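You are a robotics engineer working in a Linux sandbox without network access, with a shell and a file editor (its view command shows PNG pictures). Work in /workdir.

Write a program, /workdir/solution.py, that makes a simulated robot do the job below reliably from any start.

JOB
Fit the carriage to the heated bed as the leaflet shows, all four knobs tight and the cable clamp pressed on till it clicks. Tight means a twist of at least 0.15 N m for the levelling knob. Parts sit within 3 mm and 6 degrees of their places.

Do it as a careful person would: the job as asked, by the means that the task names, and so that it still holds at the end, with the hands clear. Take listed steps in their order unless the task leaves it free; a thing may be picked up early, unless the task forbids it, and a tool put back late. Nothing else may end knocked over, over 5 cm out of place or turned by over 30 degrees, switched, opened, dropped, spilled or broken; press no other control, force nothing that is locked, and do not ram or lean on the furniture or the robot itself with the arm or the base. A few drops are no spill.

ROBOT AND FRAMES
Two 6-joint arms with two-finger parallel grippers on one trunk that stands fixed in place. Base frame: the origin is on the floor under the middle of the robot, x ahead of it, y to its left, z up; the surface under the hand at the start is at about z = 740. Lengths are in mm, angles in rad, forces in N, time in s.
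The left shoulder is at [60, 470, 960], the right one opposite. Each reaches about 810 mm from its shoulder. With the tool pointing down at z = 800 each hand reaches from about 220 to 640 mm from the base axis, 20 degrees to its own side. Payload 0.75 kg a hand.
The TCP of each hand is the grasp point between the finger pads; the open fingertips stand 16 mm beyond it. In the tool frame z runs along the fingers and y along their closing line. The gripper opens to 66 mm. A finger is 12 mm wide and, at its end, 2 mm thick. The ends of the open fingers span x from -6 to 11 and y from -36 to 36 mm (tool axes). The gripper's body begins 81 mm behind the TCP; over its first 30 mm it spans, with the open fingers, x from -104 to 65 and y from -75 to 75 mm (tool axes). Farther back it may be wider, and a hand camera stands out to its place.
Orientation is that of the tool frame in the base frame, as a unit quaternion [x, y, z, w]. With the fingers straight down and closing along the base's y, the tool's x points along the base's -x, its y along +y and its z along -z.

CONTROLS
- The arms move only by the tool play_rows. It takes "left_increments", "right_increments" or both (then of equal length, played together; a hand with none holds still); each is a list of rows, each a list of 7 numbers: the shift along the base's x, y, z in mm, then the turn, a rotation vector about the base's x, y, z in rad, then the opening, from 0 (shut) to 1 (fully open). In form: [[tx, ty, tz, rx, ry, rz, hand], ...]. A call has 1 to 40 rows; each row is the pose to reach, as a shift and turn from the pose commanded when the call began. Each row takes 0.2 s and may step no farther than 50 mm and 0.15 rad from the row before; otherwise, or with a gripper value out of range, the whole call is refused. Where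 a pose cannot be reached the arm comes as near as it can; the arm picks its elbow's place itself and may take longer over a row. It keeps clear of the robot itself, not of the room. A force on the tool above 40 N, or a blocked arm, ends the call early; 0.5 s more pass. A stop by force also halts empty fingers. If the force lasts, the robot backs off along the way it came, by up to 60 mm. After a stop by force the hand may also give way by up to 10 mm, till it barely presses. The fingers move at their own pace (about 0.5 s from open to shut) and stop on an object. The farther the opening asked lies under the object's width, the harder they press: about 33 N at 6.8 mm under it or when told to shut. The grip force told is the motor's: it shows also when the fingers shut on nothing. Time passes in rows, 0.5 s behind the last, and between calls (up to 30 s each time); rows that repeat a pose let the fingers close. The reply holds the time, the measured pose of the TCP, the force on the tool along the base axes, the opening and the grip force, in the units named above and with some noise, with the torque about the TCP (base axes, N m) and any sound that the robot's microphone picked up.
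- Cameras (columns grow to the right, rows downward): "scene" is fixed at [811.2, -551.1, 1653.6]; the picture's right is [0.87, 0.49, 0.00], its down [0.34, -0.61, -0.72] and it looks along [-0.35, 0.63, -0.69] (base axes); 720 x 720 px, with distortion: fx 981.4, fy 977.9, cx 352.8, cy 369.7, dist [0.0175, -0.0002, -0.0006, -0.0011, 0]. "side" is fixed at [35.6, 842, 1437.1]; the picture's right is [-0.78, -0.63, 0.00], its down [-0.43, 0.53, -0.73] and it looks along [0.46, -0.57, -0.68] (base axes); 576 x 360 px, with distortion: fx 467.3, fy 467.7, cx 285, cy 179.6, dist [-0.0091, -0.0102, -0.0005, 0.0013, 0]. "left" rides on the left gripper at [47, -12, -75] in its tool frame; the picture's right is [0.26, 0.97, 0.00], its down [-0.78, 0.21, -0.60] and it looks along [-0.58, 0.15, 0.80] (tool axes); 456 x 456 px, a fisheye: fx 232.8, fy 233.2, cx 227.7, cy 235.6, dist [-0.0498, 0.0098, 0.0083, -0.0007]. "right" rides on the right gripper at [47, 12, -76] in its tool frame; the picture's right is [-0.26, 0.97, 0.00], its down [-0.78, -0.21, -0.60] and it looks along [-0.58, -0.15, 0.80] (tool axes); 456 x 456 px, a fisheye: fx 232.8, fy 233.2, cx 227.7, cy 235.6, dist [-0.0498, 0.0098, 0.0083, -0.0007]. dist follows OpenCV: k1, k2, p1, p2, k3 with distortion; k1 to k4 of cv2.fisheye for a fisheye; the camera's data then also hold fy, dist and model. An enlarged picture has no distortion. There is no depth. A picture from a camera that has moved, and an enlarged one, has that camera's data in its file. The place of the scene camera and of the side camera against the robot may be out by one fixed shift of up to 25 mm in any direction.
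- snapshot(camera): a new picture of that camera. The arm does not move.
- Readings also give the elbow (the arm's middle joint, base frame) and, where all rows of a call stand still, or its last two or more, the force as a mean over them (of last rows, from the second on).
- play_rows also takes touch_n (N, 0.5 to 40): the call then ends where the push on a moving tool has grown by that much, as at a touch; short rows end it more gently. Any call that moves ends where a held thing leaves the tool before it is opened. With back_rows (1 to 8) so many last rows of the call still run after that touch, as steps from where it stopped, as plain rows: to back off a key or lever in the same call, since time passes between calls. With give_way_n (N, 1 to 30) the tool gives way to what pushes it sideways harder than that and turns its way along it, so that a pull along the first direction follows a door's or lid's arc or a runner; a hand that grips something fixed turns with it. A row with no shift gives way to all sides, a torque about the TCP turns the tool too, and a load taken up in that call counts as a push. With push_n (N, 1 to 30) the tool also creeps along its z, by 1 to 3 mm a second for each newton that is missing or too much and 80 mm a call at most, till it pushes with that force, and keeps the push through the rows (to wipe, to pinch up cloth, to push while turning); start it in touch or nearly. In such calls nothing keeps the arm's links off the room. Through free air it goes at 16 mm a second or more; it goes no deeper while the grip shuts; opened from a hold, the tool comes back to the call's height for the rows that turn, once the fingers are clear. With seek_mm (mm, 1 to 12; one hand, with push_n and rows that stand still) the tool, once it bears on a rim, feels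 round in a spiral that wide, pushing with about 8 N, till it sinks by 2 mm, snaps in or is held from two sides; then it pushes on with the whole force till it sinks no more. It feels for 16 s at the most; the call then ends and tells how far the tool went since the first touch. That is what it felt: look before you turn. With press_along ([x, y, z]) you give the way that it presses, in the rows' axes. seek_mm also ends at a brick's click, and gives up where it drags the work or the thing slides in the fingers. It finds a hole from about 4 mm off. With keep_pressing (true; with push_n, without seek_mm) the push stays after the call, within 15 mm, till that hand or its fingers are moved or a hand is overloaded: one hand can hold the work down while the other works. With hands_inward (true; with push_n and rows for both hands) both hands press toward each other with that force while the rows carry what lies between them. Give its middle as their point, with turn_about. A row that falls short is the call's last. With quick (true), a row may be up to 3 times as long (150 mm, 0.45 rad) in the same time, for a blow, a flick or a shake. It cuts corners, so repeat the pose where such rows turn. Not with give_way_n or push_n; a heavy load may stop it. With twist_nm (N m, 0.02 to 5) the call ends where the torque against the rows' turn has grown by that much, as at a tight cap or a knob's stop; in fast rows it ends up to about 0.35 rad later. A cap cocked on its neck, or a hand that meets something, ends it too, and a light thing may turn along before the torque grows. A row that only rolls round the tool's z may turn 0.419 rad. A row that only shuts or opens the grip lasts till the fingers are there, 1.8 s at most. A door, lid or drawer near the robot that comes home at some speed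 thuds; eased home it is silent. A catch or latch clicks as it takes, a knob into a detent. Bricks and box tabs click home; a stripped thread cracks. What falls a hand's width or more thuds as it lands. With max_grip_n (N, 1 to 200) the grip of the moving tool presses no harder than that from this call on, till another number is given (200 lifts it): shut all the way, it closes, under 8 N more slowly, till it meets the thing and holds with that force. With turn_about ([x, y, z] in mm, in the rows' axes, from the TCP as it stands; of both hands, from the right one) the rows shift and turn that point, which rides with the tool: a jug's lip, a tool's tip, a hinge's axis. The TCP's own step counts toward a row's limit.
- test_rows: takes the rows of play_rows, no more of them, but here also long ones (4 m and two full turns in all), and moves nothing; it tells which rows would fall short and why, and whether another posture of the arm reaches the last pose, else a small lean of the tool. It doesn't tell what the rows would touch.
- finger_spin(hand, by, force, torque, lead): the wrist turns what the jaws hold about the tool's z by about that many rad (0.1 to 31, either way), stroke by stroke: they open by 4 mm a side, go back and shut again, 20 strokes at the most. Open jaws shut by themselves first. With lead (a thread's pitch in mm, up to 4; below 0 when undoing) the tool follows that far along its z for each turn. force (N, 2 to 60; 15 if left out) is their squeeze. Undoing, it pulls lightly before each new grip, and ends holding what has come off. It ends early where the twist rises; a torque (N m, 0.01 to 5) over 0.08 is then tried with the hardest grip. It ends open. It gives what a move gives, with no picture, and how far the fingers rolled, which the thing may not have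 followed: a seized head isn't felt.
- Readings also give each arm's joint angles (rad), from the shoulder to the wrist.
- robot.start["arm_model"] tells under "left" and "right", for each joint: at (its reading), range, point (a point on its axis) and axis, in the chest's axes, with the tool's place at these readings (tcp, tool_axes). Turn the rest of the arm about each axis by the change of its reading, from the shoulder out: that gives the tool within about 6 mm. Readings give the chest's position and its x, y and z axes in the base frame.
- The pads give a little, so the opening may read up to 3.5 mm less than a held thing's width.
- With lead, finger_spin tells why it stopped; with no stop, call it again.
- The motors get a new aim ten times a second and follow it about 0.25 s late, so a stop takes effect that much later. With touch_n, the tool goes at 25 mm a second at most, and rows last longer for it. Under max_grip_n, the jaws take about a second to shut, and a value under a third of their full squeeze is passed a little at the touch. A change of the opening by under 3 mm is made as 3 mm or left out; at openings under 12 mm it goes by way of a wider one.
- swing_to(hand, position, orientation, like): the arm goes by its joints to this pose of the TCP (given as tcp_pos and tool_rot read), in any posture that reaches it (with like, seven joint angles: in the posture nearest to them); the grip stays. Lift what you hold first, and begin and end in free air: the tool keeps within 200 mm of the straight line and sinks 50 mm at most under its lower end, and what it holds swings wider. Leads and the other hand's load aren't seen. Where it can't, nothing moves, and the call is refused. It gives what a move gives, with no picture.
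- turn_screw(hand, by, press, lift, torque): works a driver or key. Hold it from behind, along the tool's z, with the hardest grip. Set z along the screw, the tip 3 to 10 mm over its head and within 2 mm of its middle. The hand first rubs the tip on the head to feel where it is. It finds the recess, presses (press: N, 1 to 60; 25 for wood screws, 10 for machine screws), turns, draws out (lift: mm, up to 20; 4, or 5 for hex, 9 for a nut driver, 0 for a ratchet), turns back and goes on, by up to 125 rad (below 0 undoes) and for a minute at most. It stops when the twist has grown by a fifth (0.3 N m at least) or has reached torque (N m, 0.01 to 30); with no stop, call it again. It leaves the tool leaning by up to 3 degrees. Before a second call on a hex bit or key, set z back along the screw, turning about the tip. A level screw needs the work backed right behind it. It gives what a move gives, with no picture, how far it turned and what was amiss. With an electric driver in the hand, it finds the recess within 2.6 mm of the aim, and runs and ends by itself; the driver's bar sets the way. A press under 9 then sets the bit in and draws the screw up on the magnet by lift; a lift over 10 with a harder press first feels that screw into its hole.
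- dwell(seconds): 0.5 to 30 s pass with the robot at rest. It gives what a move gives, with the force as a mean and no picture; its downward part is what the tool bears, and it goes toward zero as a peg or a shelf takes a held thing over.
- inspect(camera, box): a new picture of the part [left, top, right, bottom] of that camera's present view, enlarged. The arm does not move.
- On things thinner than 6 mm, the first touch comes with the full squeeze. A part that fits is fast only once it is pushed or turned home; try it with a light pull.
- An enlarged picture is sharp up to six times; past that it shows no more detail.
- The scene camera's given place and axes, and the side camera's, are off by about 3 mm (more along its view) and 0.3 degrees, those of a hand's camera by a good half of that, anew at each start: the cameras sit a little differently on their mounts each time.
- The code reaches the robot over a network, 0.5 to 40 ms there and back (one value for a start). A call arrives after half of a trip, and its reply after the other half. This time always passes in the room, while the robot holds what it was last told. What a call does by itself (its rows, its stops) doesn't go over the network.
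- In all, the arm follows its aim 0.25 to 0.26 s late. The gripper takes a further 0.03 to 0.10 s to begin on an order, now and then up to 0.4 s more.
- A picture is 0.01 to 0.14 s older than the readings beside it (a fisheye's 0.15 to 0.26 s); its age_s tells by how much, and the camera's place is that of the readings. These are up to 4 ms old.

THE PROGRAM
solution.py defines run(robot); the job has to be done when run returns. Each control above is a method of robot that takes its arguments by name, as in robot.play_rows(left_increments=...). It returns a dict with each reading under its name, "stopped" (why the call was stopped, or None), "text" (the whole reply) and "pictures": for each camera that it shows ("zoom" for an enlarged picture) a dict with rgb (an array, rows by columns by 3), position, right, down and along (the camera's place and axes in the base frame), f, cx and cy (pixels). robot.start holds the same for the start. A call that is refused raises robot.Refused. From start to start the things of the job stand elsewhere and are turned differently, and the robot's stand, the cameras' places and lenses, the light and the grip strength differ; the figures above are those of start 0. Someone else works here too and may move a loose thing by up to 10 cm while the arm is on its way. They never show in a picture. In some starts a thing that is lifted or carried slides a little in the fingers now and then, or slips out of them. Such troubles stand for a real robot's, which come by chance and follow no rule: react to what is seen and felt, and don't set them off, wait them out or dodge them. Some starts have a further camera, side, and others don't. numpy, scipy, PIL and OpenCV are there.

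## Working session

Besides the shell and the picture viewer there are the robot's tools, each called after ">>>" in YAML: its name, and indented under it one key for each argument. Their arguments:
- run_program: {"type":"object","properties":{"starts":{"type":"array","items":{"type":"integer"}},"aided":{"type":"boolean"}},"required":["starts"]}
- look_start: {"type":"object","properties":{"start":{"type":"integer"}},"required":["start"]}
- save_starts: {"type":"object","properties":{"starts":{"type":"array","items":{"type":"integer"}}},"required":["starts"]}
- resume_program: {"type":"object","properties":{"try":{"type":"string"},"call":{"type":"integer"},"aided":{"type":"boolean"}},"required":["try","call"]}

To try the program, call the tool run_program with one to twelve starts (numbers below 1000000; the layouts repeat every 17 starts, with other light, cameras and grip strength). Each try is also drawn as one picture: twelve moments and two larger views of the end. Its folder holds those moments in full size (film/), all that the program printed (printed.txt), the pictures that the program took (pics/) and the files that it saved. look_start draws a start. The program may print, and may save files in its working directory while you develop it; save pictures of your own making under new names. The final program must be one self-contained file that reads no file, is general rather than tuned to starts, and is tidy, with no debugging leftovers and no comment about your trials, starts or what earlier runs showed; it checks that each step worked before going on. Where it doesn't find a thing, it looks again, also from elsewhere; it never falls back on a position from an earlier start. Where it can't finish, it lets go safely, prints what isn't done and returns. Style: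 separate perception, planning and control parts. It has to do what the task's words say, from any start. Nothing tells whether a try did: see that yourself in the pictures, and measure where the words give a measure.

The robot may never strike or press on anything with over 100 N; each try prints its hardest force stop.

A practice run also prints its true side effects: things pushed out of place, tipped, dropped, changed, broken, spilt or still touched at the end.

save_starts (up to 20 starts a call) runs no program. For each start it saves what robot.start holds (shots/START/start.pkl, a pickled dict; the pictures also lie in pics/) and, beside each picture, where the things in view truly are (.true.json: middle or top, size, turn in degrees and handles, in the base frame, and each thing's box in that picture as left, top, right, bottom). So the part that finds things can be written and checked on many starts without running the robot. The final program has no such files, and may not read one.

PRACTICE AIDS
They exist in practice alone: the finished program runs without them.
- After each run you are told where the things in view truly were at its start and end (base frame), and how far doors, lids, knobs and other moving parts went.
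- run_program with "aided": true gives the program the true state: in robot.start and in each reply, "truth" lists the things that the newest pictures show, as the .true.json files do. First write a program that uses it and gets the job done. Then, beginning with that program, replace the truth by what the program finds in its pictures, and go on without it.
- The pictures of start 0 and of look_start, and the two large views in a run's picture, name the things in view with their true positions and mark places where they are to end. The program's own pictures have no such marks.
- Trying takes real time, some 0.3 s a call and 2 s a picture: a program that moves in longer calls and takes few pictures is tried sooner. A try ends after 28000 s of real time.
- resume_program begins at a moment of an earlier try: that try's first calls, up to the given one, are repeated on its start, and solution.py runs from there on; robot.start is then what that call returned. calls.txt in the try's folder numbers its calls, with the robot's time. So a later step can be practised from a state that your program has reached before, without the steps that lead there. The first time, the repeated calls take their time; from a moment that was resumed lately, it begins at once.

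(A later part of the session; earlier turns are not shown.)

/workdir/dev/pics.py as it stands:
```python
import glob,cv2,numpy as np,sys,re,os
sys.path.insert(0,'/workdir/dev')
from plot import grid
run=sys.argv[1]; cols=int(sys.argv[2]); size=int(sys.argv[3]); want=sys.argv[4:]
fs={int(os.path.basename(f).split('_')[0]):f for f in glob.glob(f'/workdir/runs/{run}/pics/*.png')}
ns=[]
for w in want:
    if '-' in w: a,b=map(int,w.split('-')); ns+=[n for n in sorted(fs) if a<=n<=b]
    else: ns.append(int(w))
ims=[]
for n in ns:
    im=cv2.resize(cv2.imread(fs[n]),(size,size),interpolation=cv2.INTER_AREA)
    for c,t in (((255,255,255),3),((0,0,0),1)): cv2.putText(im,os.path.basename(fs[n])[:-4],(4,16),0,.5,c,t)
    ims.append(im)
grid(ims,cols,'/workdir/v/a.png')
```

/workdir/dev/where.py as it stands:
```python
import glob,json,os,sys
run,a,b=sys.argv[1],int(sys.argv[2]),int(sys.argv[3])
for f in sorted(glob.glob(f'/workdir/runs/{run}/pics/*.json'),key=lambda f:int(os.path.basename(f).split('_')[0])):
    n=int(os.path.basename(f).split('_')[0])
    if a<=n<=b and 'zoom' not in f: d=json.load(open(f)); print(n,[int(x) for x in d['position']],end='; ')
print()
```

```bash
cd /workdir && cat src/70_job.py
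```

```text
# =============================================================================
# Control: the job
# =============================================================================

PARKS = {"left": hand([330, 540, 1000]), "right": hand([260, -400, 1020])}
BED_LOOKOUTS = [hand([430, 290, 970]), hand([340, 190, 970]), hand([400, 400, 970], 0.5), hand([330, 300, 990], -0.8)]
# The first three cover the table; the others show what the fingers or another part hid.
LOOKOUTS = [hand([370, 490, 950]), hand([440, 150, 930], -0.4, 0.3), hand([330, 60, 950], -0.2),
            hand([340, 20, 920], -1.2, 0.3), hand([450, 120, 900], 0.9), hand([480, 300, 930], -1.4, 0.2),
            hand([330, 280, 950], 0.2), hand([480, 500, 930], 0.9, 0.2)]
TRIES = 6
HOVER = 10.0
PAST_THREAD = 12.0  # over its seat, a spacer has passed the end of the stud's thread
TURNING_OPENING, TURNING_TIPS = 50.0, 6.5
# Twists (N m). The wrist's own friction counts in the second; not much more would spin the bed on the table.
SNUG, TIGHT = 0.12, 0.27


class Job:
    def __init__(self, robot):
        self.left, self.right = Arm(robot, "left"), Arm(robot, "right")
        self.bench = Bench()
        self.fastened = []

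    def run(self):
        for arm in (self.right, self.left):
            arm.relax()
        for step in STEPS:
            self.insist(step)

    def insist(self, step):
        """Do a step; after a mishap, get ready anew and try again."""
        for attempt in range(TRIES):
            try:
                if attempt or not self.left.calibrated:
                    self.get_ready()
                return self.carry_out(step, attempt > 0)
            except Trouble as trouble:
                print(f"{step.kind.name}: {trouble}")
        raise Trouble(f"the {step.kind.name} could not be fitted")

    def get_ready(self):
        """Empty the hands, and look the table over."""
        self.withdraw()
        self.find_bed()
        if not self.left.calibrated:
            self.calibrate(self.left)
        self.survey()

    def withdraw(self):
        for arm in (self.right, self.left):
            if arm.load is not None and self.holds(arm):
                self.put_down(arm)
            elif arm.opening == 0:
                self.release(arm)
        self.travel(self.right, PARKS["right"])

    def undone(self):
        return ([f"{step.kind.name} not fitted" for step in STEPS if step not in self.bench.fitted]
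                + [f"{step.kind.name} not fastened" for step in self.bench.fitted
                   if step.kind in FASTENERS and step not in self.fastened])

    # Looking

    def look_from(self, lookout):
        self.left.opening = FULL_OPENING
        self.travel(self.left, lookout)
        return self.left.look()

    def find_bed(self):
        arm = self.left
        for lookout in BED_LOOKOUTS:
            view = self.look_from(lookout)
            if arm.calibrated and self.refit_bed(view):
                return
            fit = find_bed(view, self.bench.bed_edges, 0.01 if arm.calibrated else 0.08)
            if fit:
                self.bench.bed = fit.pose
                return
        raise Trouble("the bed is not to be seen")

    def refit_bed(self, view, held=()):
        """Follow the bed, which slides easily. Tells whether it was seen."""
        bench = self.bench
        view = view.past(held)
        for doubt in (3, 10):
            fit = fit_bed(view, bench.bed_edges, levelled(bench.bed), doubt, 0.01)
            fit = fit_bed(view, bench.bed_edges, fit.pose, 1.5, 0.01)
            # Glare and shade hide some edges, so fewer have to agree if even the wide search finds it unmoved.
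            unmoved = doubt > 3 and length(fit.pose[:2, 3] - bench.bed[:2, 3]) < 2.5
            if good(fit, 0.45 if unmoved else 0.6, 50):
                bench.bed = fit.pose
                return True
        return False

    def sight_bed(self, arm, bed):
        """The bed as an arm with unknown errors sees it, from afar in an enlargement; or None."""
        view, model = arm.look(), self.bench.bed_edges
        fit = fit_known_bed(view, model, bed)
        if not good(fit, 0.7, 100):
            fit = find_bed(view, model, 0.08)
        if fit and length(fit.pose[:3, 3] - view.pose[:3, 3]) > 260:
            close = arm.look_closely(apply(fit.pose, STUDS))
            fit = fit_bed(close, model, fit_bed(close, model, fit.pose, 6, 0.05).pose, 2, 0.05)
        return Sight(arm.joints, inverse(view.pose) @ fit.pose, fit.spread) if good(fit, 0.5, 120) else None

    def calibrate(self, arm):
        """Learn the arm's errors from sights of the bed. The left arm's frame is the one that counts."""
        bed, sights, misfits = self.bench.bed, [], []
        for target in plan_sights(arm, arm.look(), bed, 10):
            self.travel(arm, target)
            sight = self.sight_bed(arm, bed)
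            if sight:
                sights.append(sight)
                bed, misfits = arm.calibration.adjust(sights, bed)
        sights = [sight for sight, misfit in zip(sights, misfits) if misfit < 7]
        if len(sights) < (5 if arm is self.left else 3):
            raise Trouble(f"the {arm.side} arm sees too little of the bed")
        bed, _ = arm.calibration.adjust(sights, bed)
        arm.calibrated = True
        if arm is self.left:
            self.bench.bed = bed
        else:
            arm.calibration.base = levelled(self.bench.bed) @ inverse(levelled(bed))

    def survey(self):
        """Look the table over till the leaflet and all the parts still needed are known."""
        arm, bench, views = self.left, self.bench, []
        needed = [step.kind for step in STEPS if step not in bench.fitted]
        for lookout in LOOKOUTS:
            views.append(self.look_from(lookout))
            bench.leaflet = find_leaflet(views) or bench.leaflet
            self.notice(arm, views[-1])
            if len(views) >= 3 and bench.leaflet and all(len(bench.spares(k)) >= needed.count(k) for k in needed):
                return

    def notice(self, arm, view):
        """Bring the loose parts up to date with a view."""
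        bench, colours = self.bench, colour_masks(view.rgb)
        view = view.past(bench.on_bed() + bench.leaflet)
        bench.loose = [part for part in bench.loose if part.kind is CARRIAGE or not shows_gone(view, colours, part)]
        for rough in sighted_parts(view, colours):
            doubt = 5 + length(rough.place - view.pose[:3, 3]) / 40
            if all(length(part.place - rough.place) > doubt + (part.kind is not rough.kind) * part.kind.radius / 2
                   for part in bench.loose if part.kind is not CARRIAGE):
                fit = fit_standing(arm.look_closely(rough.points), rough.kind, rough.pose, 8)
                if good(fit):
                    self.record(Part(rough.kind, fit.pose))
        if not bench.spares(CARRIAGE) and all(step.kind is not CARRIAGE for step in bench.fitted):
            fits = find_carriage(view, colours, [0], 0.01), find_carriage(view, colours, [0, 12, 24, 36], 0.15)
            fit = fits[0] if good(fits[0], 0.8) else best_fit(filter(None, fits))
            if fit:
                self.record(Part(CARRIAGE, fit.pose))

    def record(self, seen):
        for part in self.bench.spares(seen.kind):
            if length(part.place - seen.place) < seen.kind.radius + 7:
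                part.pose = seen.pose
                return
        self.bench.loose.append(seen)

    @staticmethod
    def look_at(arm, part, fingers=True):
        return arm.look() if part.kind is CARRIAGE else arm.look_closely(part.points, fingers)

    def measure(self, arm, part, doubt):
        """Place a standing part exactly. Tells whether it is there."""
        for _ in range(2):
            fit = fit_standing(self.look_at(arm, part), part.kind, part.pose, doubt)
            if not good(fit):
                return False
            shift, part.pose = fit.pose[:3, 3] - part.place, fit.pose
            if length(shift) < 7:
                break
        return True

    def measure_load(self, arm, share=0.4):
        """See how the load lies in the fingers now. Tells whether that could be made out."""
        if not self.holds(arm):
            raise Trouble("it is no longer in the fingers")
        fit = fit_held(self.look_at(arm, arm.held, fingers=False), arm.load.kind, arm.held.pose)
        if good(fit, share, 20):
            arm.load.pose = inverse(arm.tool) @ fit.pose
        return good(fit, share, 20)

    def see_on(self, step):
        """The part of a step, if it shows on its pins or studs, however high, from any of a few sides."""
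        arm, bench = self.left, self.bench
        lifts = np.arange(3 * (step.kind is KNOB), step.tip - step.seat[2] - 4, 8)
        for attempt, yaw in enumerate((hand_yaw(arm.tool), 0.0, 1.2, -1.2)):
            tool = gripping(bench.seated(step), yaw)
            if attempt or length(tool[:2, 3] - arm.tool[:2, 3]) > 25:
                if not reaches(arm, tool, spare=0):
                    continue
                arm.opening = FULL_OPENING
                self.travel(arm, shifted(cruising(tool), 10 * UP))
            view = arm.look()
            self.refit_bed(view, bench.seated(step).bodies)
            parts = [Part(step.kind, shifted(bench.seated(step).pose, lift * UP)) for lift in lifts]
            if step.kind is not CARRIAGE and all(shows_gone(view, colour_masks(view.rgb), part) for part in parts):
                break
            for part in parts:
                if self.measure(arm, part, 5) and length(bench.offset(part, step)[:2]) < 2.5:
                    return part
        return None

    def see_seated(self, step):
        """The part of a step, if it is down on its seat. One that is stuck higher up counts as loose."""
        bench, part = self.bench, self.see_on(step)
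        if part is None:
            return None
        bench.loose = [other for other in bench.loose if length(other.place - part.place) > 10]
        if bench.offset(part, step)[2] < (9 if step.kind is KNOB else 4.5):
            return part
        bench.loose.append(part)
        return None

    # Handling

    def travel(self, arm, target):
        for waypoint in plan_route(arm, target, arm.load, self.bench):
            arm.move(waypoint)

    @staticmethod
    def holds(arm):
        return arm.grasp.width - 6 < arm.width < arm.grasp.width + 4

    @staticmethod
    def close_on(arm, grasp, squeeze=200, within=0.9):
        """Come down round a thing from above and grip it."""
        over = shifted(grasp.tool, 22 * UP)
        if arm.tool[2, 3] > over[2, 3]:
            arm.move(over, 70)
        arm.settle(grasp.tool, across=within, upright=within)
        arm.grasp = grasp
        arm.set_opening(0, max_grip_n=squeeze)
        if not Job.holds(arm):
            raise Trouble("the fingers did not take it")

    def release(self, arm):
        arm.relax()
        arm.set_opening(arm.grasp.opening)
        arm.load = None
        self.travel(arm, cruising(arm.tool))

    def pick(self, arm, part, plan):
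        """Take a part, measured afresh from above it; `plan` gives the grasp. Tells whether it was still to be had."""
        grasp = plan()
        for _ in range(4):
            arm.opening = grasp.opening
            self.travel(arm, cruising(grasp.tool))
            view = arm.look()
            self.notice(arm, view)
            if part not in self.bench.loose or not self.measure(arm, part, 8):
                self.bench.loose = [other for other in self.bench.loose if other is not part]
                return False
            looked_from, grasp = grasp.tool, plan()
            if grasp is None:
                return False
            change = difference(grasp.tool, looked_from)
            if length(change[:3]) < 12 and length(change[3:]) < 0.3:
                break
        arm.opening = grasp.opening
        self.travel(arm, cruising(grasp.tool))
        self.close_on(arm, grasp, part.kind.squeeze)
        if part.kind is SPACER:
            part.pose = pose(part.place, about_z(hand_yaw(arm.tool)))
        self.bench.loose.remove(part)
        arm.load = Part(part.kind, inverse(arm.tool) @ part.pose)
        arm.load.pose[1, 3] = 0
        self.travel(arm, cruising(arm.tool, arm.load))
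        self.measure_load(arm)
        return True

    def put_down(self, arm):
        spot = plan_spot(arm, self.left, arm.load, arm.grasp.opening, self.bench)
        if spot is None:
            raise Trouble("there is no room to put it down")
        self.travel(arm, shifted(spot @ inverse(arm.load.pose), HOVER * UP))
        if arm.bearing_down > 3:
            # With the wrist nearly straight, rows leave a lag that would pass for a touch.
            arm.relax()
        arm.lower(shifted(spot, -0.5 * UP))
        self.bench.loose.append(Part(arm.load.kind, levelled(arm.held.pose)))
        self.release(arm)

    def bring_near(self, wanted):
        """Move one of these parts, or one in their way, to where the left hand takes it from straight above."""
        move = plan_move((self.left, self.right), wanted, self.bench)
        if move is None:
            self.bench.loose = [part for part in self.bench.loose if part not in wanted]
            raise Trouble("neither hand gets at it")
        arm, part = move
        if arm is self.right:
            self.travel(self.left, PARKS["left"])
            if not arm.calibrated:
                self.calibrate(arm)
            if plan_retrieval(arm, part, self.bench) is None:
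                raise Trouble("the right hand does not get at it")
        if self.pick(arm, part, lambda: plan_retrieval(arm, part, self.bench)):
            self.put_down(arm)
        self.travel(self.right, PARKS["right"])

    def fetch(self, step):
        """Take in the left hand the suitable part that is nearest to the step's seat."""
        arm, bench = self.left, self.bench
        for _ in range(8):
            if not bench.spares(step.kind):
                self.survey()
            spares = sorted(bench.spares(step.kind), key=lambda part: length(bench.offset(part, step)))
            if not spares:
                raise Trouble("none is to be seen")
            part = next((part for part in spares if plan_fetch(arm, part, step, bench)), None)
            if part is None:
                self.bring_near(spares)
            elif self.pick(arm, part, lambda: plan_fetch(arm, part, step, bench)):
                return
        raise Trouble("there is no way to grip it")

    # The steps

    def carry_out(self, step, again):
        if step not in self.bench.fitted:
            self.fit(step, again)
        if step.kind in FASTENERS:
            (self.click if step.kind is CLAMP else self.tighten)(step)
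            self.fastened.append(step)

    def fit(self, step, again):
        if not (again and self.see_seated(step)):
            self.fetch(step)
            self.land(step)
            self.release(self.left)
            if not self.see_seated(step):
                raise Trouble("it did not stay on")
        self.bench.fitted.append(step)

    def land(self, step):
        """Lower the load over its pins or studs; go up and aim again if it does not go down on them."""
        arm, bench, rise = self.left, self.bench, step.tip - step.seat[2]
        misjudged = np.zeros(3)

        def entry():
            return shifted(bench.bed @ shifted(seat, rise * UP), misjudged)

        def look(share=0.4):
            if not self.measure_load(arm, share):
                raise Trouble("it lies askew in the fingers")
            if not self.refit_bed(arm.look(), arm.held.bodies):
                raise Trouble("the bed is not where it was seen")

        for _ in range(8):
            seat = plan_seat(arm, arm.load, arm.grasp.opening, step, bench)
            if seat is None:
                raise Trouble("it cannot be fitted as it is held")
            self.travel(arm, cruising(arm.above(entry(), HOVER), arm.load))
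            look()
            arm.settle(arm.above(entry(), HOVER), across=2.0, upright=2.0, turn=0.02)
            look()
            error = difference(arm.above(entry(), HOVER), arm.tool)
            if length(error[:2]) > 4 or length(error[3:]) > 0.04 or error[2] > HOVER - 4:
                continue
            if arm.thread(entry(), 4.0) and step.kind is not KNOB:
                self.slide_down(arm, bench.bed @ seat)
            look(share=0.2)
            error = difference(entry(), arm.held.pose)
            if error[2] > (2.5 if step.kind in FASTENERS else rise - 7) and length(error[:2]) < 5.5:
                return
            if error[2] > 10 and plan_seat(arm, arm.load, arm.grasp.opening, step, bench) is None:
                # It has slid too far up in the fingers; on the stud it cannot fall over while it is gripped anew.
                return
            if error[2] < 2.5:
                # The height at which it met the tip tells how far its distance from the camera was misjudged.
                sight = arm.held.place - arm.camera[:3, 3]
                misjudged = sight / sight[2] * np.clip(misjudged[2] - error[2], -2, 2)
            self.travel(arm, cruising(arm.tool, arm.load))
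            self.measure_load(arm)
        raise Trouble("it does not go on")

    def slide_down(self, arm, seat):
        """Lower a threaded load to its seat. A spacer that catches may slide in the fingers unfelt, so watch it."""
        pace = PACE if arm.load.kind is CLAMP else 2 * PACE
        if arm.load.kind is SPACER:
            arm.lower(shifted(seat, PAST_THREAD * UP), pace)
            self.measure_load(arm)
            if arm.held.place[2] - seat[2, 3] > PAST_THREAD + 3:
                return
        arm.lower(shifted(seat, LET_GO * UP), pace)

    def revisit(self, step):
        """Look at a fitted part from straight above, turning the hand only if it cannot stand there otherwise."""
        arm, seated = self.left, self.bench.seated(step)
        tool = gripping(seated, hand_yaw(arm.tool))
        self.travel(arm, cruising(tool if reaches(arm, tool, spare=0) else gripping(seated, 0.0)))
        part = self.see_seated(step)
        if part is None:
            self.bench.fitted.remove(step)
            raise Trouble("it is no longer on")
        return part

    def click(self, step):
        """Press on the clamp with the shut fingers, harder and harder, till it is heard to snap in."""
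        arm = self.left
        if arm.snapped:
            return
        clamp = self.revisit(step)
        top = shifted(gripping(clamp, hand_yaw(arm.tool), tips=CLAMP.height), 3 * UP)
        arm.set_opening(0)
        arm.move(shifted(top, 12 * UP), 70)
        arm.settle(top, across=1.5)
        for force in (1, 2, 4, 8, 12, 16, 20, 24, 27, 30, 32):
            arm.press(force)
            if arm.snapped or arm.reply["stopped"]:
                break
        arm.relax()
        self.travel(arm, cruising(arm.tool))
        arm.set_opening(FULL_OPENING)
        self.revisit(step)
        if not arm.snapped:
            raise Trouble("it did not click")

    def tighten(self, step):
        """Run a knob down stroke by stroke, centring on it afresh each time, and wind it tight once it resists."""
        arm, bench = self.left, self.bench
        arm.opening = TURNING_OPENING
        knob = self.revisit(step)
        arm.opening = TURNING_OPENING
        stroke = plan_stroke(arm, knob, arm.opening, TURNING_TIPS, bench.bodies(but=step))
        if stroke is None:
            raise Trouble("there is no room to turn it")
        self.travel(arm, cruising(gripping(knob, hand_yaw(arm.tool))))
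        seat = bench.seated(step).place[2]
        for _ in range(int(60 / (stroke[1] - stroke[0])) + 3):
            if arm.joints[5] < stroke[0] + 1.2:
                arm.roll(stroke[1])
            tool = gripping(knob, hand_yaw(arm.tool), tips=TURNING_TIPS)
            self.close_on(arm, Grasp(tool, TURNING_OPENING, 2 * KNOB_RADIUS, 0.0), within=1.4)
            resisted = not arm.roll(stroke[0], 0.4 if knob.place[2] > seat + 3 else 0.2, twist_nm=SNUG)
            twist = arm.wind(TIGHT, max(stroke[0] - 0.1, arm.joints[5] - 0.6)) if resisted else 0.0
            arm.set_opening(TURNING_OPENING)
            if not self.measure(arm, knob, 4):
                raise Trouble("it is not where it was turned")
            if twist > 0.9 * TIGHT and knob.place[2] < seat + 3:
                return self.travel(arm, cruising(arm.tool))
        raise Trouble("it does not get tight")


def run(robot):
    job = Job(robot)
    for action in (job.run, job.withdraw, lambda: job.travel(job.left, PARKS["left"])):
        try:
            action()
        except (Trouble, robot.Refused) as trouble:
            print(f"Stopped: {trouble}")
    print("Not done: " + ", ".join(job.undone()) if job.undone() else "The carriage is fitted.")
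```

```bash
cd /workdir && cat src/60_arm.py; for s in 156 158 167; do echo == $s; cat runs/057_start$s/printed.txt; done; ls runs/057_start167
```

```text
# =============================================================================
# Control: one arm
# =============================================================================

# A joint rests off its command by its sag, give or take its friction (rad).
# The shoulder's sag and friction also grow with the reach (rad per mm).
SAG, REACH_SAG = np.array([0, 0, -7, 0, 0, 0]) * 1e-3, -50e-6
FRICTION, REACH_FRICTION = np.array([3, 8.5, 7, 2, 4, 3]) * 1e-3, 23e-6
SHOULDER_STIFFNESS, ELBOW_STIFFNESS = 206e3, 330e3
STEERING = [1, 3, 4, 5]
PACE = 1.2


class Trouble(Exception):
    """A step did not work; it may be tried again."""


class Arm:
    """An arm that is steered by where its tool truly is. Its `load` is placed in the tool frame."""

    def __init__(self, robot, side):
        self.robot, self.side = robot, side
        start = robot.start
        chest = pose(start["chest position"], np.array(start["chest axes"], float).T)
        self.chain = Chain(start["arm_model"][side], chest)
        self.heard = []
        self._read(start)
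        self.aim = self.chain.forward(self.joints)
        self.calibration = Calibration(self.chain, inverse(self.aim) @ camera_pose(start["pictures"][side]))
        self.calibrated = False
        self.lens = View(start["pictures"][side], np.eye(4))
        self.opening = FULL_OPENING
        self.load = self.grasp = None

    # Readings

    def _read(self, reply):
        """Take in a reply; the tool's finer reading refines the rounded joint angles."""
        self.reply, self.rested = reply, False
        self.width = reply[self.side + "_grip_width"]
        if reply.get("heard"):
            self.heard.append(str(reply["heard"]))
        joints = np.array(reply[self.side + "_joint angles"])[JOINTS]
        told = pose(reply[self.side + "_tcp_pos"], Rotation.from_quat(reply[self.side + "_tool_rot"]).as_matrix())
        tool, slopes = self.chain.slopes(joints)
        sigmas = np.array([0.05] * 3 + [6e-4] * 3 + [3e-4] * 6)
        self.joints = joints + np.linalg.lstsq(np.vstack([slopes, np.eye(6)]) / sigmas[:, None],
                                               np.r_[difference(told, tool), np.zeros(6)] / sigmas, rcond=None)[0]

    @property
    def snapped(self):
        return any("snap" in sound for sound in self.heard)

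    @property
    def tool(self):
        return self.calibration.tool(self.joints)

    @property
    def held(self):
        return Part(self.load.kind, self.tool @ self.load.pose)

    @property
    def lag(self):
        return self.chain.solve(self.aim, self.joints) - self.joints

    def usual_lag(self, joints, way=0):
        """The lag with which the joints come to rest after moving each its `way`."""
        reach = self.chain.reach(joints) * np.eye(6)[1]
        return SAG + REACH_SAG * reach + way * (FRICTION + REACH_FRICTION * reach)

    @property
    def bearing_down(self):
        """How hard (N) the tool bears on something, by the shoulder's lag; the force readings are much noisier."""
        return (self.lag - self.usual_lag(self.joints, 1))[1] * SHOULDER_STIFFNESS / self.chain.reach(self.joints)

    def posture(self, target):
        return self.calibration.posture(target)

    def _joints_for(self, target):
        """Like `posture`, but also at the edge of the arm's range, next to where it stands."""
        joints = self.posture(target)
        return self.calibration.solve(target, self.joints) if joints is None else joints

    def straight_way(self, first, last, shares):
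        """Poses on the line between two poses, turning as the joints do."""
        start, end = self._joints_for(first), self._joints_for(last)
        return [pose(first[:3, 3] + share * (last[:3, 3] - first[:3, 3]),
                     self.calibration.tool(start + share * (end - start))[:3, :3]) for share in shares]

    # Pictures

    @property
    def camera(self):
        return self.calibration.camera(self.joints)

    def _rest(self):
        if not self.rested:
            self._read(self.robot.dwell(seconds=0.5))
        self.rested = True

    def _view(self, picture, fingers):
        blockers = carried(inverse(self.calibration.mount), finger_bodies(self.width)) if fingers else []
        return View(picture, self.camera, blockers)

    def look(self):
        self._rest()
        return self._view(self.robot.snapshot(camera=self.side)["pictures"][self.side], True)

    def look_closely(self, points, fingers=True):
        """An enlargement of the part of the picture that holds `points`."""
        self._rest()
        pixels = np.clip(self.lens.pixels(apply(inverse(self.camera), points)), 0, self.lens.size)
        half = np.clip(0.6 * np.ptp(pixels, axis=0).max(), 38, 150)
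        middle = np.clip((pixels.min(0) + pixels.max(0)) / 2, half, self.lens.size - half)
        area = [int(value) for value in np.r_[middle - half, middle + half]]
        return self._view(self.robot.inspect(camera=self.side, box=area)["pictures"]["zoom"], fingers)

    # Motion

    def _order(self, control, **arguments):
        try:
            self._read(control(**arguments))
        except self.robot.Refused as refusal:
            raise Trouble(f"the robot refused a move: {refusal}") from refusal

    def play(self, aims, **options):
        """Command poses, in the motors' own terms. Tells whether all were played."""
        for first in range(0, len(aims), 40):
            rows = [[*map(float, difference(aim, self.aim)), float(self.opening / FULL_OPENING)]
                    for aim in aims[first:first + 40]]
            self._order(self.robot.play_rows, **{self.side + "_increments": rows}, **options)
            self.aim = aims[first:first + 40][-1]
            if self.reply["stopped"] or "out of reach" in self.reply["text"]:
                self.relax()
                return False
        return True

    def swing(self, joints):
        """Command the joints themselves; rows are followed less exactly, and only add to the last command."""
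        aim = self.chain.forward(joints)
        self._order(self.robot.swing_to, hand=self.side, position=aim[:3, 3].tolist(),
                    orientation=Rotation.from_matrix(aim[:3, :3]).as_quat().tolist(),
                    like=np.insert(joints, 2, 0.0).tolist())
        self.aim = aim

    def relax(self):
        """Command the pose that the arm stands in."""
        try:
            self.swing(self.joints + self.usual_lag(self.joints))
        except Trouble:
            self.aim = self.chain.forward(self.joints)

    def move(self, target, speed=150.0):
        """Go straight to `target` through free air, starting and stopping gently."""
        joints, lag = self.joints, self.lag
        change = self._joints_for(target) - joints
        way = np.clip(change / 0.01, -1, 1)
        end_lag = lag + np.abs(way) * (self.usual_lag(joints + change, np.sign(way)) - lag)
        distance, turn = length(target[:3, 3] - self.tool[:3, 3]), np.abs(change) @ [1, 0.4, 0.4, 1, 0.4, 1]
        count = int(1.6 * max(distance / (0.2 * speed), turn / 0.13)) + 2
        shares = (1 - np.cos(np.linspace(0, np.pi, count + 1)[1:])) / 2
        aims = []
        for share, waypoint in zip(shares, self.straight_way(self.tool, target, shares)):
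            joints = self.calibration.solve(waypoint, joints)
            aims.append(self.chain.forward(joints + lag + np.sqrt(share) * (end_lag - lag)))
        if not self.play(aims + aims[-1:]):
            raise Trouble("the arm was stopped on its way")

    def nudge(self, step):
        """Shift and turn the command by a small step."""
        step = np.r_[step, np.zeros(6 - len(step))]
        rows = int(max(length(step[:3]) / 2.5, length(step[3:]) / 0.05)) + 1
        aims = [moved(self.aim, step * (row + 1) / rows) for row in range(rows)]
        if not self.play(aims + aims[-1:]):
            raise Trouble("the arm met something")

    def settle(self, target, across, upright=1.0, turn=0.015):
        """Sink to `target` down a narrowing funnel, in steps small enough for the joints' friction."""
        for attempt in range(30):
            error = difference(target, self.tool)
            off, height, twist, slack = length(error[:2]), -error[2], length(error[3:]), max(1, attempt / 12)
            if off < across * slack and twist < turn * slack and -upright * slack - 1 < height < upright * slack:
                return
            step = 0.5 * error
            step[:2] *= off > 0.6 * across
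            step[3:] *= twist > 0.6 * turn
            step[2] *= height < -upright - 1 or (height > upright and off < across * slack + 0.25 * height)
            self.nudge(np.clip(step, -8, 8))
        raise Trouble("the hand does not get to its place")

    def load_slopes(self, joints):
        """The load's shift along x, y and z, and its yaw, by each joint."""
        tool, slopes = self.chain.slopes(joints + self.calibration.offsets)
        return np.vstack([slopes[:3] + np.cross(slopes[3:].T, tool[:3, :3] @ self.load.place).T, slopes[5]])

    def above(self, place, height):
        """The tool's pose from which the shoulder alone sinks the load by `height` to `place`."""
        joints = self._joints_for(place @ inverse(self.load.pose))
        return self.calibration.tool(joints + np.eye(6)[1] * height / self.load_slopes(joints)[2, 1])

    def thread(self, entry, depth):
        """Bring the load `depth` mm past `entry`. Tells whether it got there without bearing on anything.

        A joint that starts to move does so with a jump. So the shoulder alone
        lowers the load, and the wrist, whose jumps count least, steers it.
        """
        lever = self.load.kind.radius if len(self.load.kind.turns) < 3 else 0.0
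        for attempt in range(90):
            error = difference(entry, self.held.pose)[[0, 1, 2, 5]]
            height = -error[2]
            if height <= -depth or self.bearing_down > (4 if height < 2.5 else 7):
                return height <= -depth
            slopes = self.load_slopes(self.joints)[:, STEERING]
            steps = np.linalg.solve(slopes, error * [1, 1, height > 0, lever > 0])
            misses = np.abs(steps[1:]) * np.r_[length(slopes[:2, 1:3].T), 0.7 * lever]
            slack = max(1.0, attempt / 25)
            lag = self.lag
            if height < 0 or length(misses) < 0.5 * slack + 0.2 * max(0.0, height - 3):
                lag[1] -= PACE / slopes[2, 0]
            lag[3:] += np.clip(0.6 * steps[1:], -0.006, 0.006) * (misses > 0.28 * slack)
            self.swing(self.joints + np.r_[lag[:3], np.clip(lag[3:], -0.018, 0.018)])
        raise Trouble("the hand does not get to its place")

    def lower(self, to, pace=PACE):
        """Sink the load steadily till it is at `to` or bears on something."""
        for _ in range(40):
            error, force = difference(to, self.held.pose), self.bearing_down
            if error[2] >= 0 or force > 6:
                return
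            self.nudge(np.r_[np.clip(0.25 * error[:2], -0.4, 0.4) * (force < 2), -pace])

    def press(self, force):
        """Bear straight down with about this force (N). A lowered aim would push outward too, and drag the work."""
        torques = -force * self.chain.slopes(self.joints)[1][2]
        twists = np.r_[0, torques[1] / SHOULDER_STIFFNESS, torques[2] / ELBOW_STIFFNESS, 0, 0, 0]
        self.swing(self.joints + self.usual_lag(self.joints, np.sign(twists)) + twists)

    def roll(self, to, pace=0.4, **options):
        """Turn only the last joint. Tells whether it got there."""
        by = self.joints[5] + self.lag[5] - to
        count = int(abs(by) / pace) + 1
        aims = [self.aim @ pose(axes=about_z(by * (row + 1) / count)) for row in range(count)]
        return self.play(aims + aims[-1:], **options)

    def wind(self, twist, limit):
        """Turn the last joint on by small steps till it meets this twist (N m) or `limit`. Returns the most it met."""
        joints, readings, most = self.joints + self.lag, [], 0.0
        while most < twist and joints[5] > limit:
            joints[5] -= 0.025
            self.swing(joints)
            readings.append(-self.tool[:3, 2] @ self.reply[self.side + "_ft_torque"])
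            most = max(most, sum(readings[-4:]) / 4)
        self.relax()
        return most

    def set_opening(self, opening, **options):
        self.opening = float(np.clip(opening, 0, FULL_OPENING))
        self.play([self.aim] * 3, **options)


== 156
carriage: the fingers did not take it
The carriage is fitted.
== 158
carriage: the fingers did not take it
carriage: the arm met something
carriage: the arm was stopped on its way
The carriage is fitted.
== 167
carriage: the arm was stopped on its way
The carriage is fitted.
calls.txt
film
film.png
pics
printed.txt
solution.py
```

```bash
cd /workdir && cat src/50_planning.py
```

```text
# =============================================================================
# Planning: where the hand goes
# =============================================================================

CRUISE = 60.0  # over the table, for whatever travels
ROOM = 8.0  # that the hand likes to have round it
LET_GO = 1.5  # over its seat, a part is let go
STROKE = 2.75  # of the roll joint, either way
STEEPEST = 0.8  # tilt at which the hand's camera still clears the table
SKEW = 0.35  # off square, the closing jaws still turn the clamp straight

# The strain is how far the hand is from upright and square.
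Grasp = namedtuple("Grasp", "tool opening width strain")


def hand_yaw(tool):
    return np.arctan2(-tool[0, 1], tool[1, 1])


def cruising(tool, load=None):
    """The pose over `tool` at which the fingers and their load pass above everything."""
    points = np.array([[0, 0, FINGERTIP]]) if load is None else load.points
    return shifted(tool, (TABLE + CRUISE - apply(tool, points)[:, 2].min()) * UP)


def clearance(tool, opening, bodies):
    points = apply(tool, hand_points(opening))
    return gap(points, bodies), points[:, 2].min() - TABLE


def crowding(tool, opening, bodies):
    """What it costs to come so close to the bodies; no price is enough for touching them or the table."""
    room, floor = clearance(tool, opening, bodies)
    return np.inf if room < 0.5 or floor < -1.5 else (max(0.0, ROOM - room) / ROOM) ** 2


def reaches(arm, tool, spare=3.0):
    """Whether the arm gets to a pose and to the cruising height above it, with some mm to spare."""
    outward = np.r_[(tool[:2, 3] - arm.chain.shoulder[:2]), 0]
    further = shifted(tool, spare * outward / length(outward))
    return all(arm.posture(target) is not None for target in (further, shifted(further, CRUISE * UP), tool))


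def gripping(part, yaw, tilt=0.0, tips=None):
    """The tool's pose with the middle of its pads on the part."""
    pads = apply(part.pose, ((part.kind.tips if tips is None else tips) + 6) * UP)
    height = FINGERTIP * np.cos(tilt) + 6 * np.sin(tilt) - 6
    return hand(pads + height * UP - 9 * np.sin(tilt) * about_z(yaw)[:, 0], yaw, tilt)


def plan_grasps(arm, part, bench, steepest, skew=0.0):
    """The ways to take a part, best first: upright, clear of its neighbours, and with little turning.

    The clamp goes on with the hand facing ahead, so the turn back to that counts too.
    """
    bodies, options = bench.bodies(but=part), []
    for turn, width in part.kind.grips:
        yaw, span = yaw_of(part.pose) + turn + skew, width + 30 * abs(skew)
        for tilt in np.arange(0, steepest + 0.01, 0.05):
            tool = gripping(part, yaw, tilt)
            if reaches(arm, tool):
                turning = abs(wrapped(yaw - hand_yaw(arm.tool))) + abs(wrapped(yaw)) * (part.kind is CLAMP)
                for play, price in ((10, 0),) if part.kind is CARRIAGE else ((15, 0), (9, 0.3)):
                    cost = tilt + price + 0.08 * turning + crowding(tool, span + play, bodies)
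                    options.append((cost, Grasp(tool, span + play, width, tilt + abs(skew))))
                break
    return [grasp for cost, grasp in sorted(options, key=lambda option: option[0]) if np.isfinite(cost)]


def plan_seat(arm, load, opening, step, bench):
    """The held part's pose on its seat (bed frame), turned so that the camera is over the bed; or None."""
    bodies, options = bench.bodies(), []
    for turn in step.kind.turns:
        seat = pose(step.seat, about_z(turn))
        tool = bench.bed @ seat @ inverse(load.pose)
        outward = tool[:3, 0] @ bench.bed[:3, :2] @ seat[:2, 3] / (length(seat[:2, 3]) + 1)
        if outward < 0.35 and reaches(arm, tool) and abs(arm.posture(tool)[5]) < STROKE:
            options.append((0.3 * outward + crowding(shifted(tool, LET_GO * UP), opening, bodies), seat))
    cost, seat = min(options, key=lambda option: option[0], default=(np.inf, None))
    return seat if np.isfinite(cost) else None


def plan_fetch(arm, part, step, bench):
    """A grasp with which the part can also be fitted, or None. What leans has to be laid flat first."""
    if lean_of(part.pose) > LEANING:
        return None
    for grasp in plan_grasps(arm, part, bench, 0.45 if part.kind in (SPACER, KNOB) else 0.3)[:6]:
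        load = Part(part.kind, inverse(grasp.tool) @ part.pose)
        if plan_seat(arm, load, grasp.opening, step, bench) is not None:
            return grasp
    return None


def plan_retrieval(arm, part, bench):
    """Any grasp that gets a part off the table, or None. Far out, the clamp may have to be taken askew."""
    grasps = plan_grasps(arm, part, bench, STEEPEST)[:1]
    if not grasps and part.kind is CLAMP:
        grasps = [grasp for skew in (SKEW, -SKEW) for grasp in plan_grasps(arm, part, bench, STEEPEST, skew)
                  if grasp.width == CLAMP_SIZE[1]]
    return min(grasps, key=lambda grasp: grasp.strain, default=None)


def wanted_or_in_the_way(arms, wanted, bench):
    """The wanted parts, and after them the loose parts that keep a hand from one of those."""
    yield from wanted
    cleared = copy.copy(bench)
    cleared.loose = []
    for grasp in filter(None, (plan_retrieval(arm, part, cleared) for part in wanted for arm in arms)):
        yield from (other for other in bench.loose
                    if other not in wanted and np.isinf(crowding(grasp.tool, grasp.opening, other.bodies)))


def plan_move(arms, wanted, bench):
    """The arm and the part that it is to move so that a wanted part can be had, or None. The first arm is preferred."""
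    for part in wanted_or_in_the_way(arms, wanted, bench):
        grasps = {arm: plan_retrieval(arm, part, bench) for arm in arms}
        costs = {arm: grasp.strain + 0.15 * arms.index(arm) for arm, grasp in grasps.items() if grasp}
        if costs:
            return min(costs, key=costs.get), part
    return None


def plan_spot(arm, builder, load, opening, bench):
    """A free place near the hand where its load can stand, and be taken from straight above by the builder."""
    here, bodies, spots = arm.tool @ load.pose, bench.bodies(), []
    for x in np.arange(290, 560, 15):
        for y in np.arange(-110, 590, 15):
            part = Part(load.kind, standing([x, y], yaw_of(here)))
            room = gap(part.points, bodies)
            if room > 8 and part.points[:, 0].min() > 275:
                spots.append((length(part.place - here[:3, 3]) + 10 * max(0.0, 40 - room), part))
    for _, part in sorted(spots, key=lambda spot: spot[0]):
        if reaches(builder, gripping(part, 0.0), spare=12):
            for turn in (0, 0.4, -0.4, 0.8, -0.8, 1.2, -1.2):
                spot = part.pose @ pose(axes=about_z(turn))
                tool = spot @ inverse(load.pose)
                lift = max(0.0, 1 - clearance(tool, opening, [])[1]) * UP
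                easy = reaches(arm, tool) and arm.posture(tool)[4] > 1.5 * LEAST_BEND
                if easy and crowding(shifted(tool, lift), opening, bodies) < 0.1:
                    return shifted(spot, lift)
    return None


def plan_route(arm, target, load, bench):
    """Waypoints: up to the cruising height, across, and down. The hand turns well away from the leaflet."""
    first, last = (max(tool, cruising(tool, load), key=lambda way: way[2, 3]) for tool in (arm.tool, target))
    for back in (0, 50, 100, 150):
        ends = [shifted(tool, [min(0.0, max(-back, 400 - tool[0, 3])), 0, 0]) for tool in (first, last)]
        way = arm.straight_way(*ends, np.linspace(0, 1, 14))
        rooms = [gap(apply(tool, hand_points(FULL_OPENING)), bench.leaflet) for tool in way]
        if min(rooms) >= min(rooms[0] - 3, rooms[-1] - 3, 25):
            break
    route = [arm.tool, first, *ends, last, target]
    return [tool for before, tool in zip(route, route[1:]) if length(difference(tool, before) * LEVER) > 4]


def plan_stroke(arm, knob, opening, tips, bodies):
    """The longest range of the roll joint over which the open hand stays clear round a knob."""
    joints = arm.posture(gripping(knob, 0.0, tips=tips))
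    if joints is None:
        return None
    best = run = []
    for roll in np.linspace(-STROKE, STROKE, 23):
        free = clearance(arm.calibration.tool(np.r_[joints[:5], roll]), opening, bodies)[0] > 0
        run = run + [roll] if free else []
        best = max(best, run, key=len)
    return (best[0], best[-1]) if len(best) > 4 else None


def plan_sights(arm, view, bed, count):
    """Poses that show the bed well, in postures as unlike one another as can be."""
    marks = bed_edges(UP)[::12, POINT]
    options = []
    for x in np.arange(290, bed[0, 3] + 61, 70):
        for y in bed[1, 3] + np.arange(-320, 241, 80):
            for z, yaw, tilt in ((z, yaw, tilt) for z in (130, 210) for yaw in ALL_ROUND[::2] for tilt in (0, 0.4)):
                tool = hand([x, y, TABLE + z], yaw, tilt)
                placed = inverse(tool @ arm.calibration.mount) @ bed
                if length(placed[:3, 3]) < 430 and view.shows(apply(placed, marks)).mean() > 0.6:
                    joints = arm.posture(tool)
                    if joints is not None and abs(joints[5]) < STROKE:
                        options.append((joints * [1, 1, 1, 1, 1, 0.6], length(placed[:3, 3]), tool))
    chosen = []
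    for _ in range(min(count, len(options))):
        taken = [arm.joints * [1, 1, 1, 1, 1, 0.6]] + [option[0] for option in chosen]
        chosen.append(max(options, key=lambda option: length(option[0] - taken).min() / option[1]))
    return [tool for joints, _, tool in sorted(chosen, key=lambda option: option[0][5])]
```

```bash
cd /workdir && ls runs/057_start167/pics | head -5; ls runs/057_start167/pics | wc -l; head -20 runs/057_start167/calls.txt; grep -n -i "stop\|reach" runs/057_start167/calls.txt | head; python3 dev/where.py 057_start167 500 700
```

```text
000_left.json
000_left.png
000_right.json
000_right.png
000_scene.json
464
1 0.8 s swing_to
2 1.5 s swing_to
3 7.9 s play_rows
4 10.6 s play_rows
5 11.7 s dwell
6 11.7 s snapshot
7 11.9 s snapshot
8 21.5 s play_rows
9 25.1 s play_rows
10 26.1 s dwell
11 26.1 s snapshot
12 31.4 s play_rows
13 32.4 s dwell
14 32.4 s snapshot
15 38.0 s play_rows
16 39.0 s dwell
17 39.0 s snapshot
18 44.6 s play_rows
19 45.6 s dwell
20 45.6 s snapshot
500 [351, -43, 887]; 520 [432, 237, 897]; 531 [431, 238, 884]; 564 [431, 237, 840]; 570 [432, 236, 892]; 575 [485, 549, 900]; 576 [485, 549, 900]; 589 [486, 548, 897]; 600 [381, 277, 1047]; 603 [320, 475, 1028]; 606 [371, 164, 987]; 610 [280, 57, 1024]; 613 [429, 262, 900]; 614 [429, 262, 900]; 615 [429, 262, 900]; 618 [436, 253, 900]; 619 [436, 253, 900]; 620 [436, 253, 900]; 623 [477, 216, 898]; 624 [477, 216, 898]; 625 [477, 216, 898]; 628 [449, 304, 899]; 629 [449, 304, 899]; 630 [449, 304, 899]; 633 [446, 392, 892]; 634 [446, 392, 892]; 653 [446, 394, 899]; 656 [527, 277, 897]; 657 [527, 277, 897]; 662 [528, 276, 891]; 663 [528, 276, 891]; 684 [527, 278, 865]; 685 [527, 278, 865]; 690 [529, 277, 891]; 691 [529, 277, 891]; 695 [475, 109, 889]; 
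```

```bash
cd /workdir && python3 dev/where.py 057_start158 540 960; python3 dev/where.py 057_start156 500 800
```

```text
570 [379, 246, 836]; 575 [380, 246, 893]; 580 [473, 564, 904]; 581 [473, 564, 904]; 604 [385, 278, 1058]; 607 [327, 480, 1025]; 611 [378, 162, 988]; 614 [287, 55, 1024]; 617 [383, 272, 911]; 618 [383, 272, 911]; 619 [383, 272, 911]; 622 [384, 265, 901]; 623 [384, 265, 901]; 624 [384, 265, 901]; 627 [424, 230, 899]; 628 [424, 230, 899]; 629 [424, 230, 899]; 632 [398, 316, 899]; 633 [398, 316, 899]; 634 [398, 316, 899]; 637 [379, 540, 898]; 638 [379, 540, 898]; 642 [325, 480, 1023]; 645 [377, 163, 989]; 648 [286, 53, 1024]; 651 [420, 586, 902]; 652 [420, 586, 902]; 670 [420, 587, 897]; 673 [383, 264, 910]; 674 [383, 264, 910]; 681 [388, 265, 886]; 682 [388, 265, 886]; 701 [387, 267, 877]; 702 [387, 267, 877]; 705 [387, 266, 897]; 706 [387, 266, 897]; 707 [387, 266, 897]; 719 [390, 265, 887]; 720 [390, 265, 887]; 767 [386, 278, 1052]; 770 [327, 480, 1026]; 773 [379, 163, 989]; 776 [288, 53, 1024]; 779 [378, 273, 911]; 780 [378, 273, 911]; 781 [378, 273, 910]; 784 [378, 265, 899]; 785 [378, 265, 899]; 786 [378, 265, 899]; 789 [420, 231, 899]; 790 [420, 231, 899]; 791 [420, 231, 899]; 795 [394, 317, 900]; 796 [394, 317, 900]; 797 [394, 317, 900]; 800 [378, 496, 892]; 801 [378, 496, 892]; 817 [386, 279, 1053]; 820 [326, 481, 1025]; 823 [378, 161, 989]; 827 [287, 53, 1024]; 830 [378, 273, 910]; 831 [378, 273, 910]; 832 [377, 273, 910]; 835 [378, 265, 899]; 836 [378, 265, 899]; 837 [378, 265, 899]; 840 [420, 231, 899]; 841 [420, 231, 899]; 842 [420, 231, 899]; 845 [394, 318, 900]; 846 [394, 318, 900]; 847 [394, 318, 900]; 850 [375, 494, 892]; 851 [375, 494, 892]; 861 [375, 494, 900]; 864 [380, 265, 902]; 865 [380, 265, 902]; 871 [382, 266, 888]; 872 [382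, 266, 888]; 895 [382, 267, 879]; 896 [382, 267, 879]; 899 [382, 267, 900]; 902 [384, 266, 903]; 903 [384, 266, 903]; 913 [386, 265, 891]; 914 [386, 265, 891]; 946 [384, 266, 866]; 947 [384, 266, 866]; 952 [385, 266, 892]; 953 [385, 266, 892]; 956 [462, 112, 889]; 
518 [511, 320, 842]; 524 [511, 320, 895]; 528 [308, -55, 875]; 549 [423, 276, 878]; 560 [422, 274, 864]; 615 [421, 275, 823]; 620 [423, 274, 874]; 626 [497, 513, 905]; 627 [497, 513, 905]; 645 [381, 266, 1057]; 649 [329, 465, 1027]; 652 [368, 151, 990]; 655 [277, 46, 1027]; 658 [413, 282, 916]; 659 [413, 282, 916]; 660 [413, 282, 916]; 663 [413, 273, 900]; 664 [413, 273, 900]; 665 [413, 273, 900]; 668 [457, 243, 901]; 669 [457, 243, 901]; 670 [457, 243, 901]; 673 [424, 326, 898]; 674 [424, 326, 898]; 675 [425, 326, 899]; 679 [403, 535, 889]; 680 [403, 535, 889]; 683 [328, 465, 1026]; 686 [370, 151, 990]; 689 [276, 47, 1029]; 693 [486, 570, 885]; 694 [486, 570, 885]; 706 [489, 568, 894]; 710 [412, 274, 905]; 711 [412, 274, 905]; 721 [415, 269, 891]; 722 [415, 269, 891]; 757 [413, 270, 868]; 758 [413, 270, 868]; 763 [415, 270, 891]; 764 [415, 270, 891]; 767 [485, 106, 893]; 795 [488, 236, 892]; 
```

```bash
cd /workdir && python3 dev/pics.py 057_start167 4 400 570 575 576 589 600 603 633 634 && cp v/a.png v/b.png && python3 dev/pics.py 057_start158 4 400 580 581 604 607 637 642 651 670 && cp v/a.png v/c.png && python3 dev/pics.py 057_start156 4 400 626 627 645 649 679 683 693 706 && cp v/a.png v/d.png
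```

```text
(no output)
```

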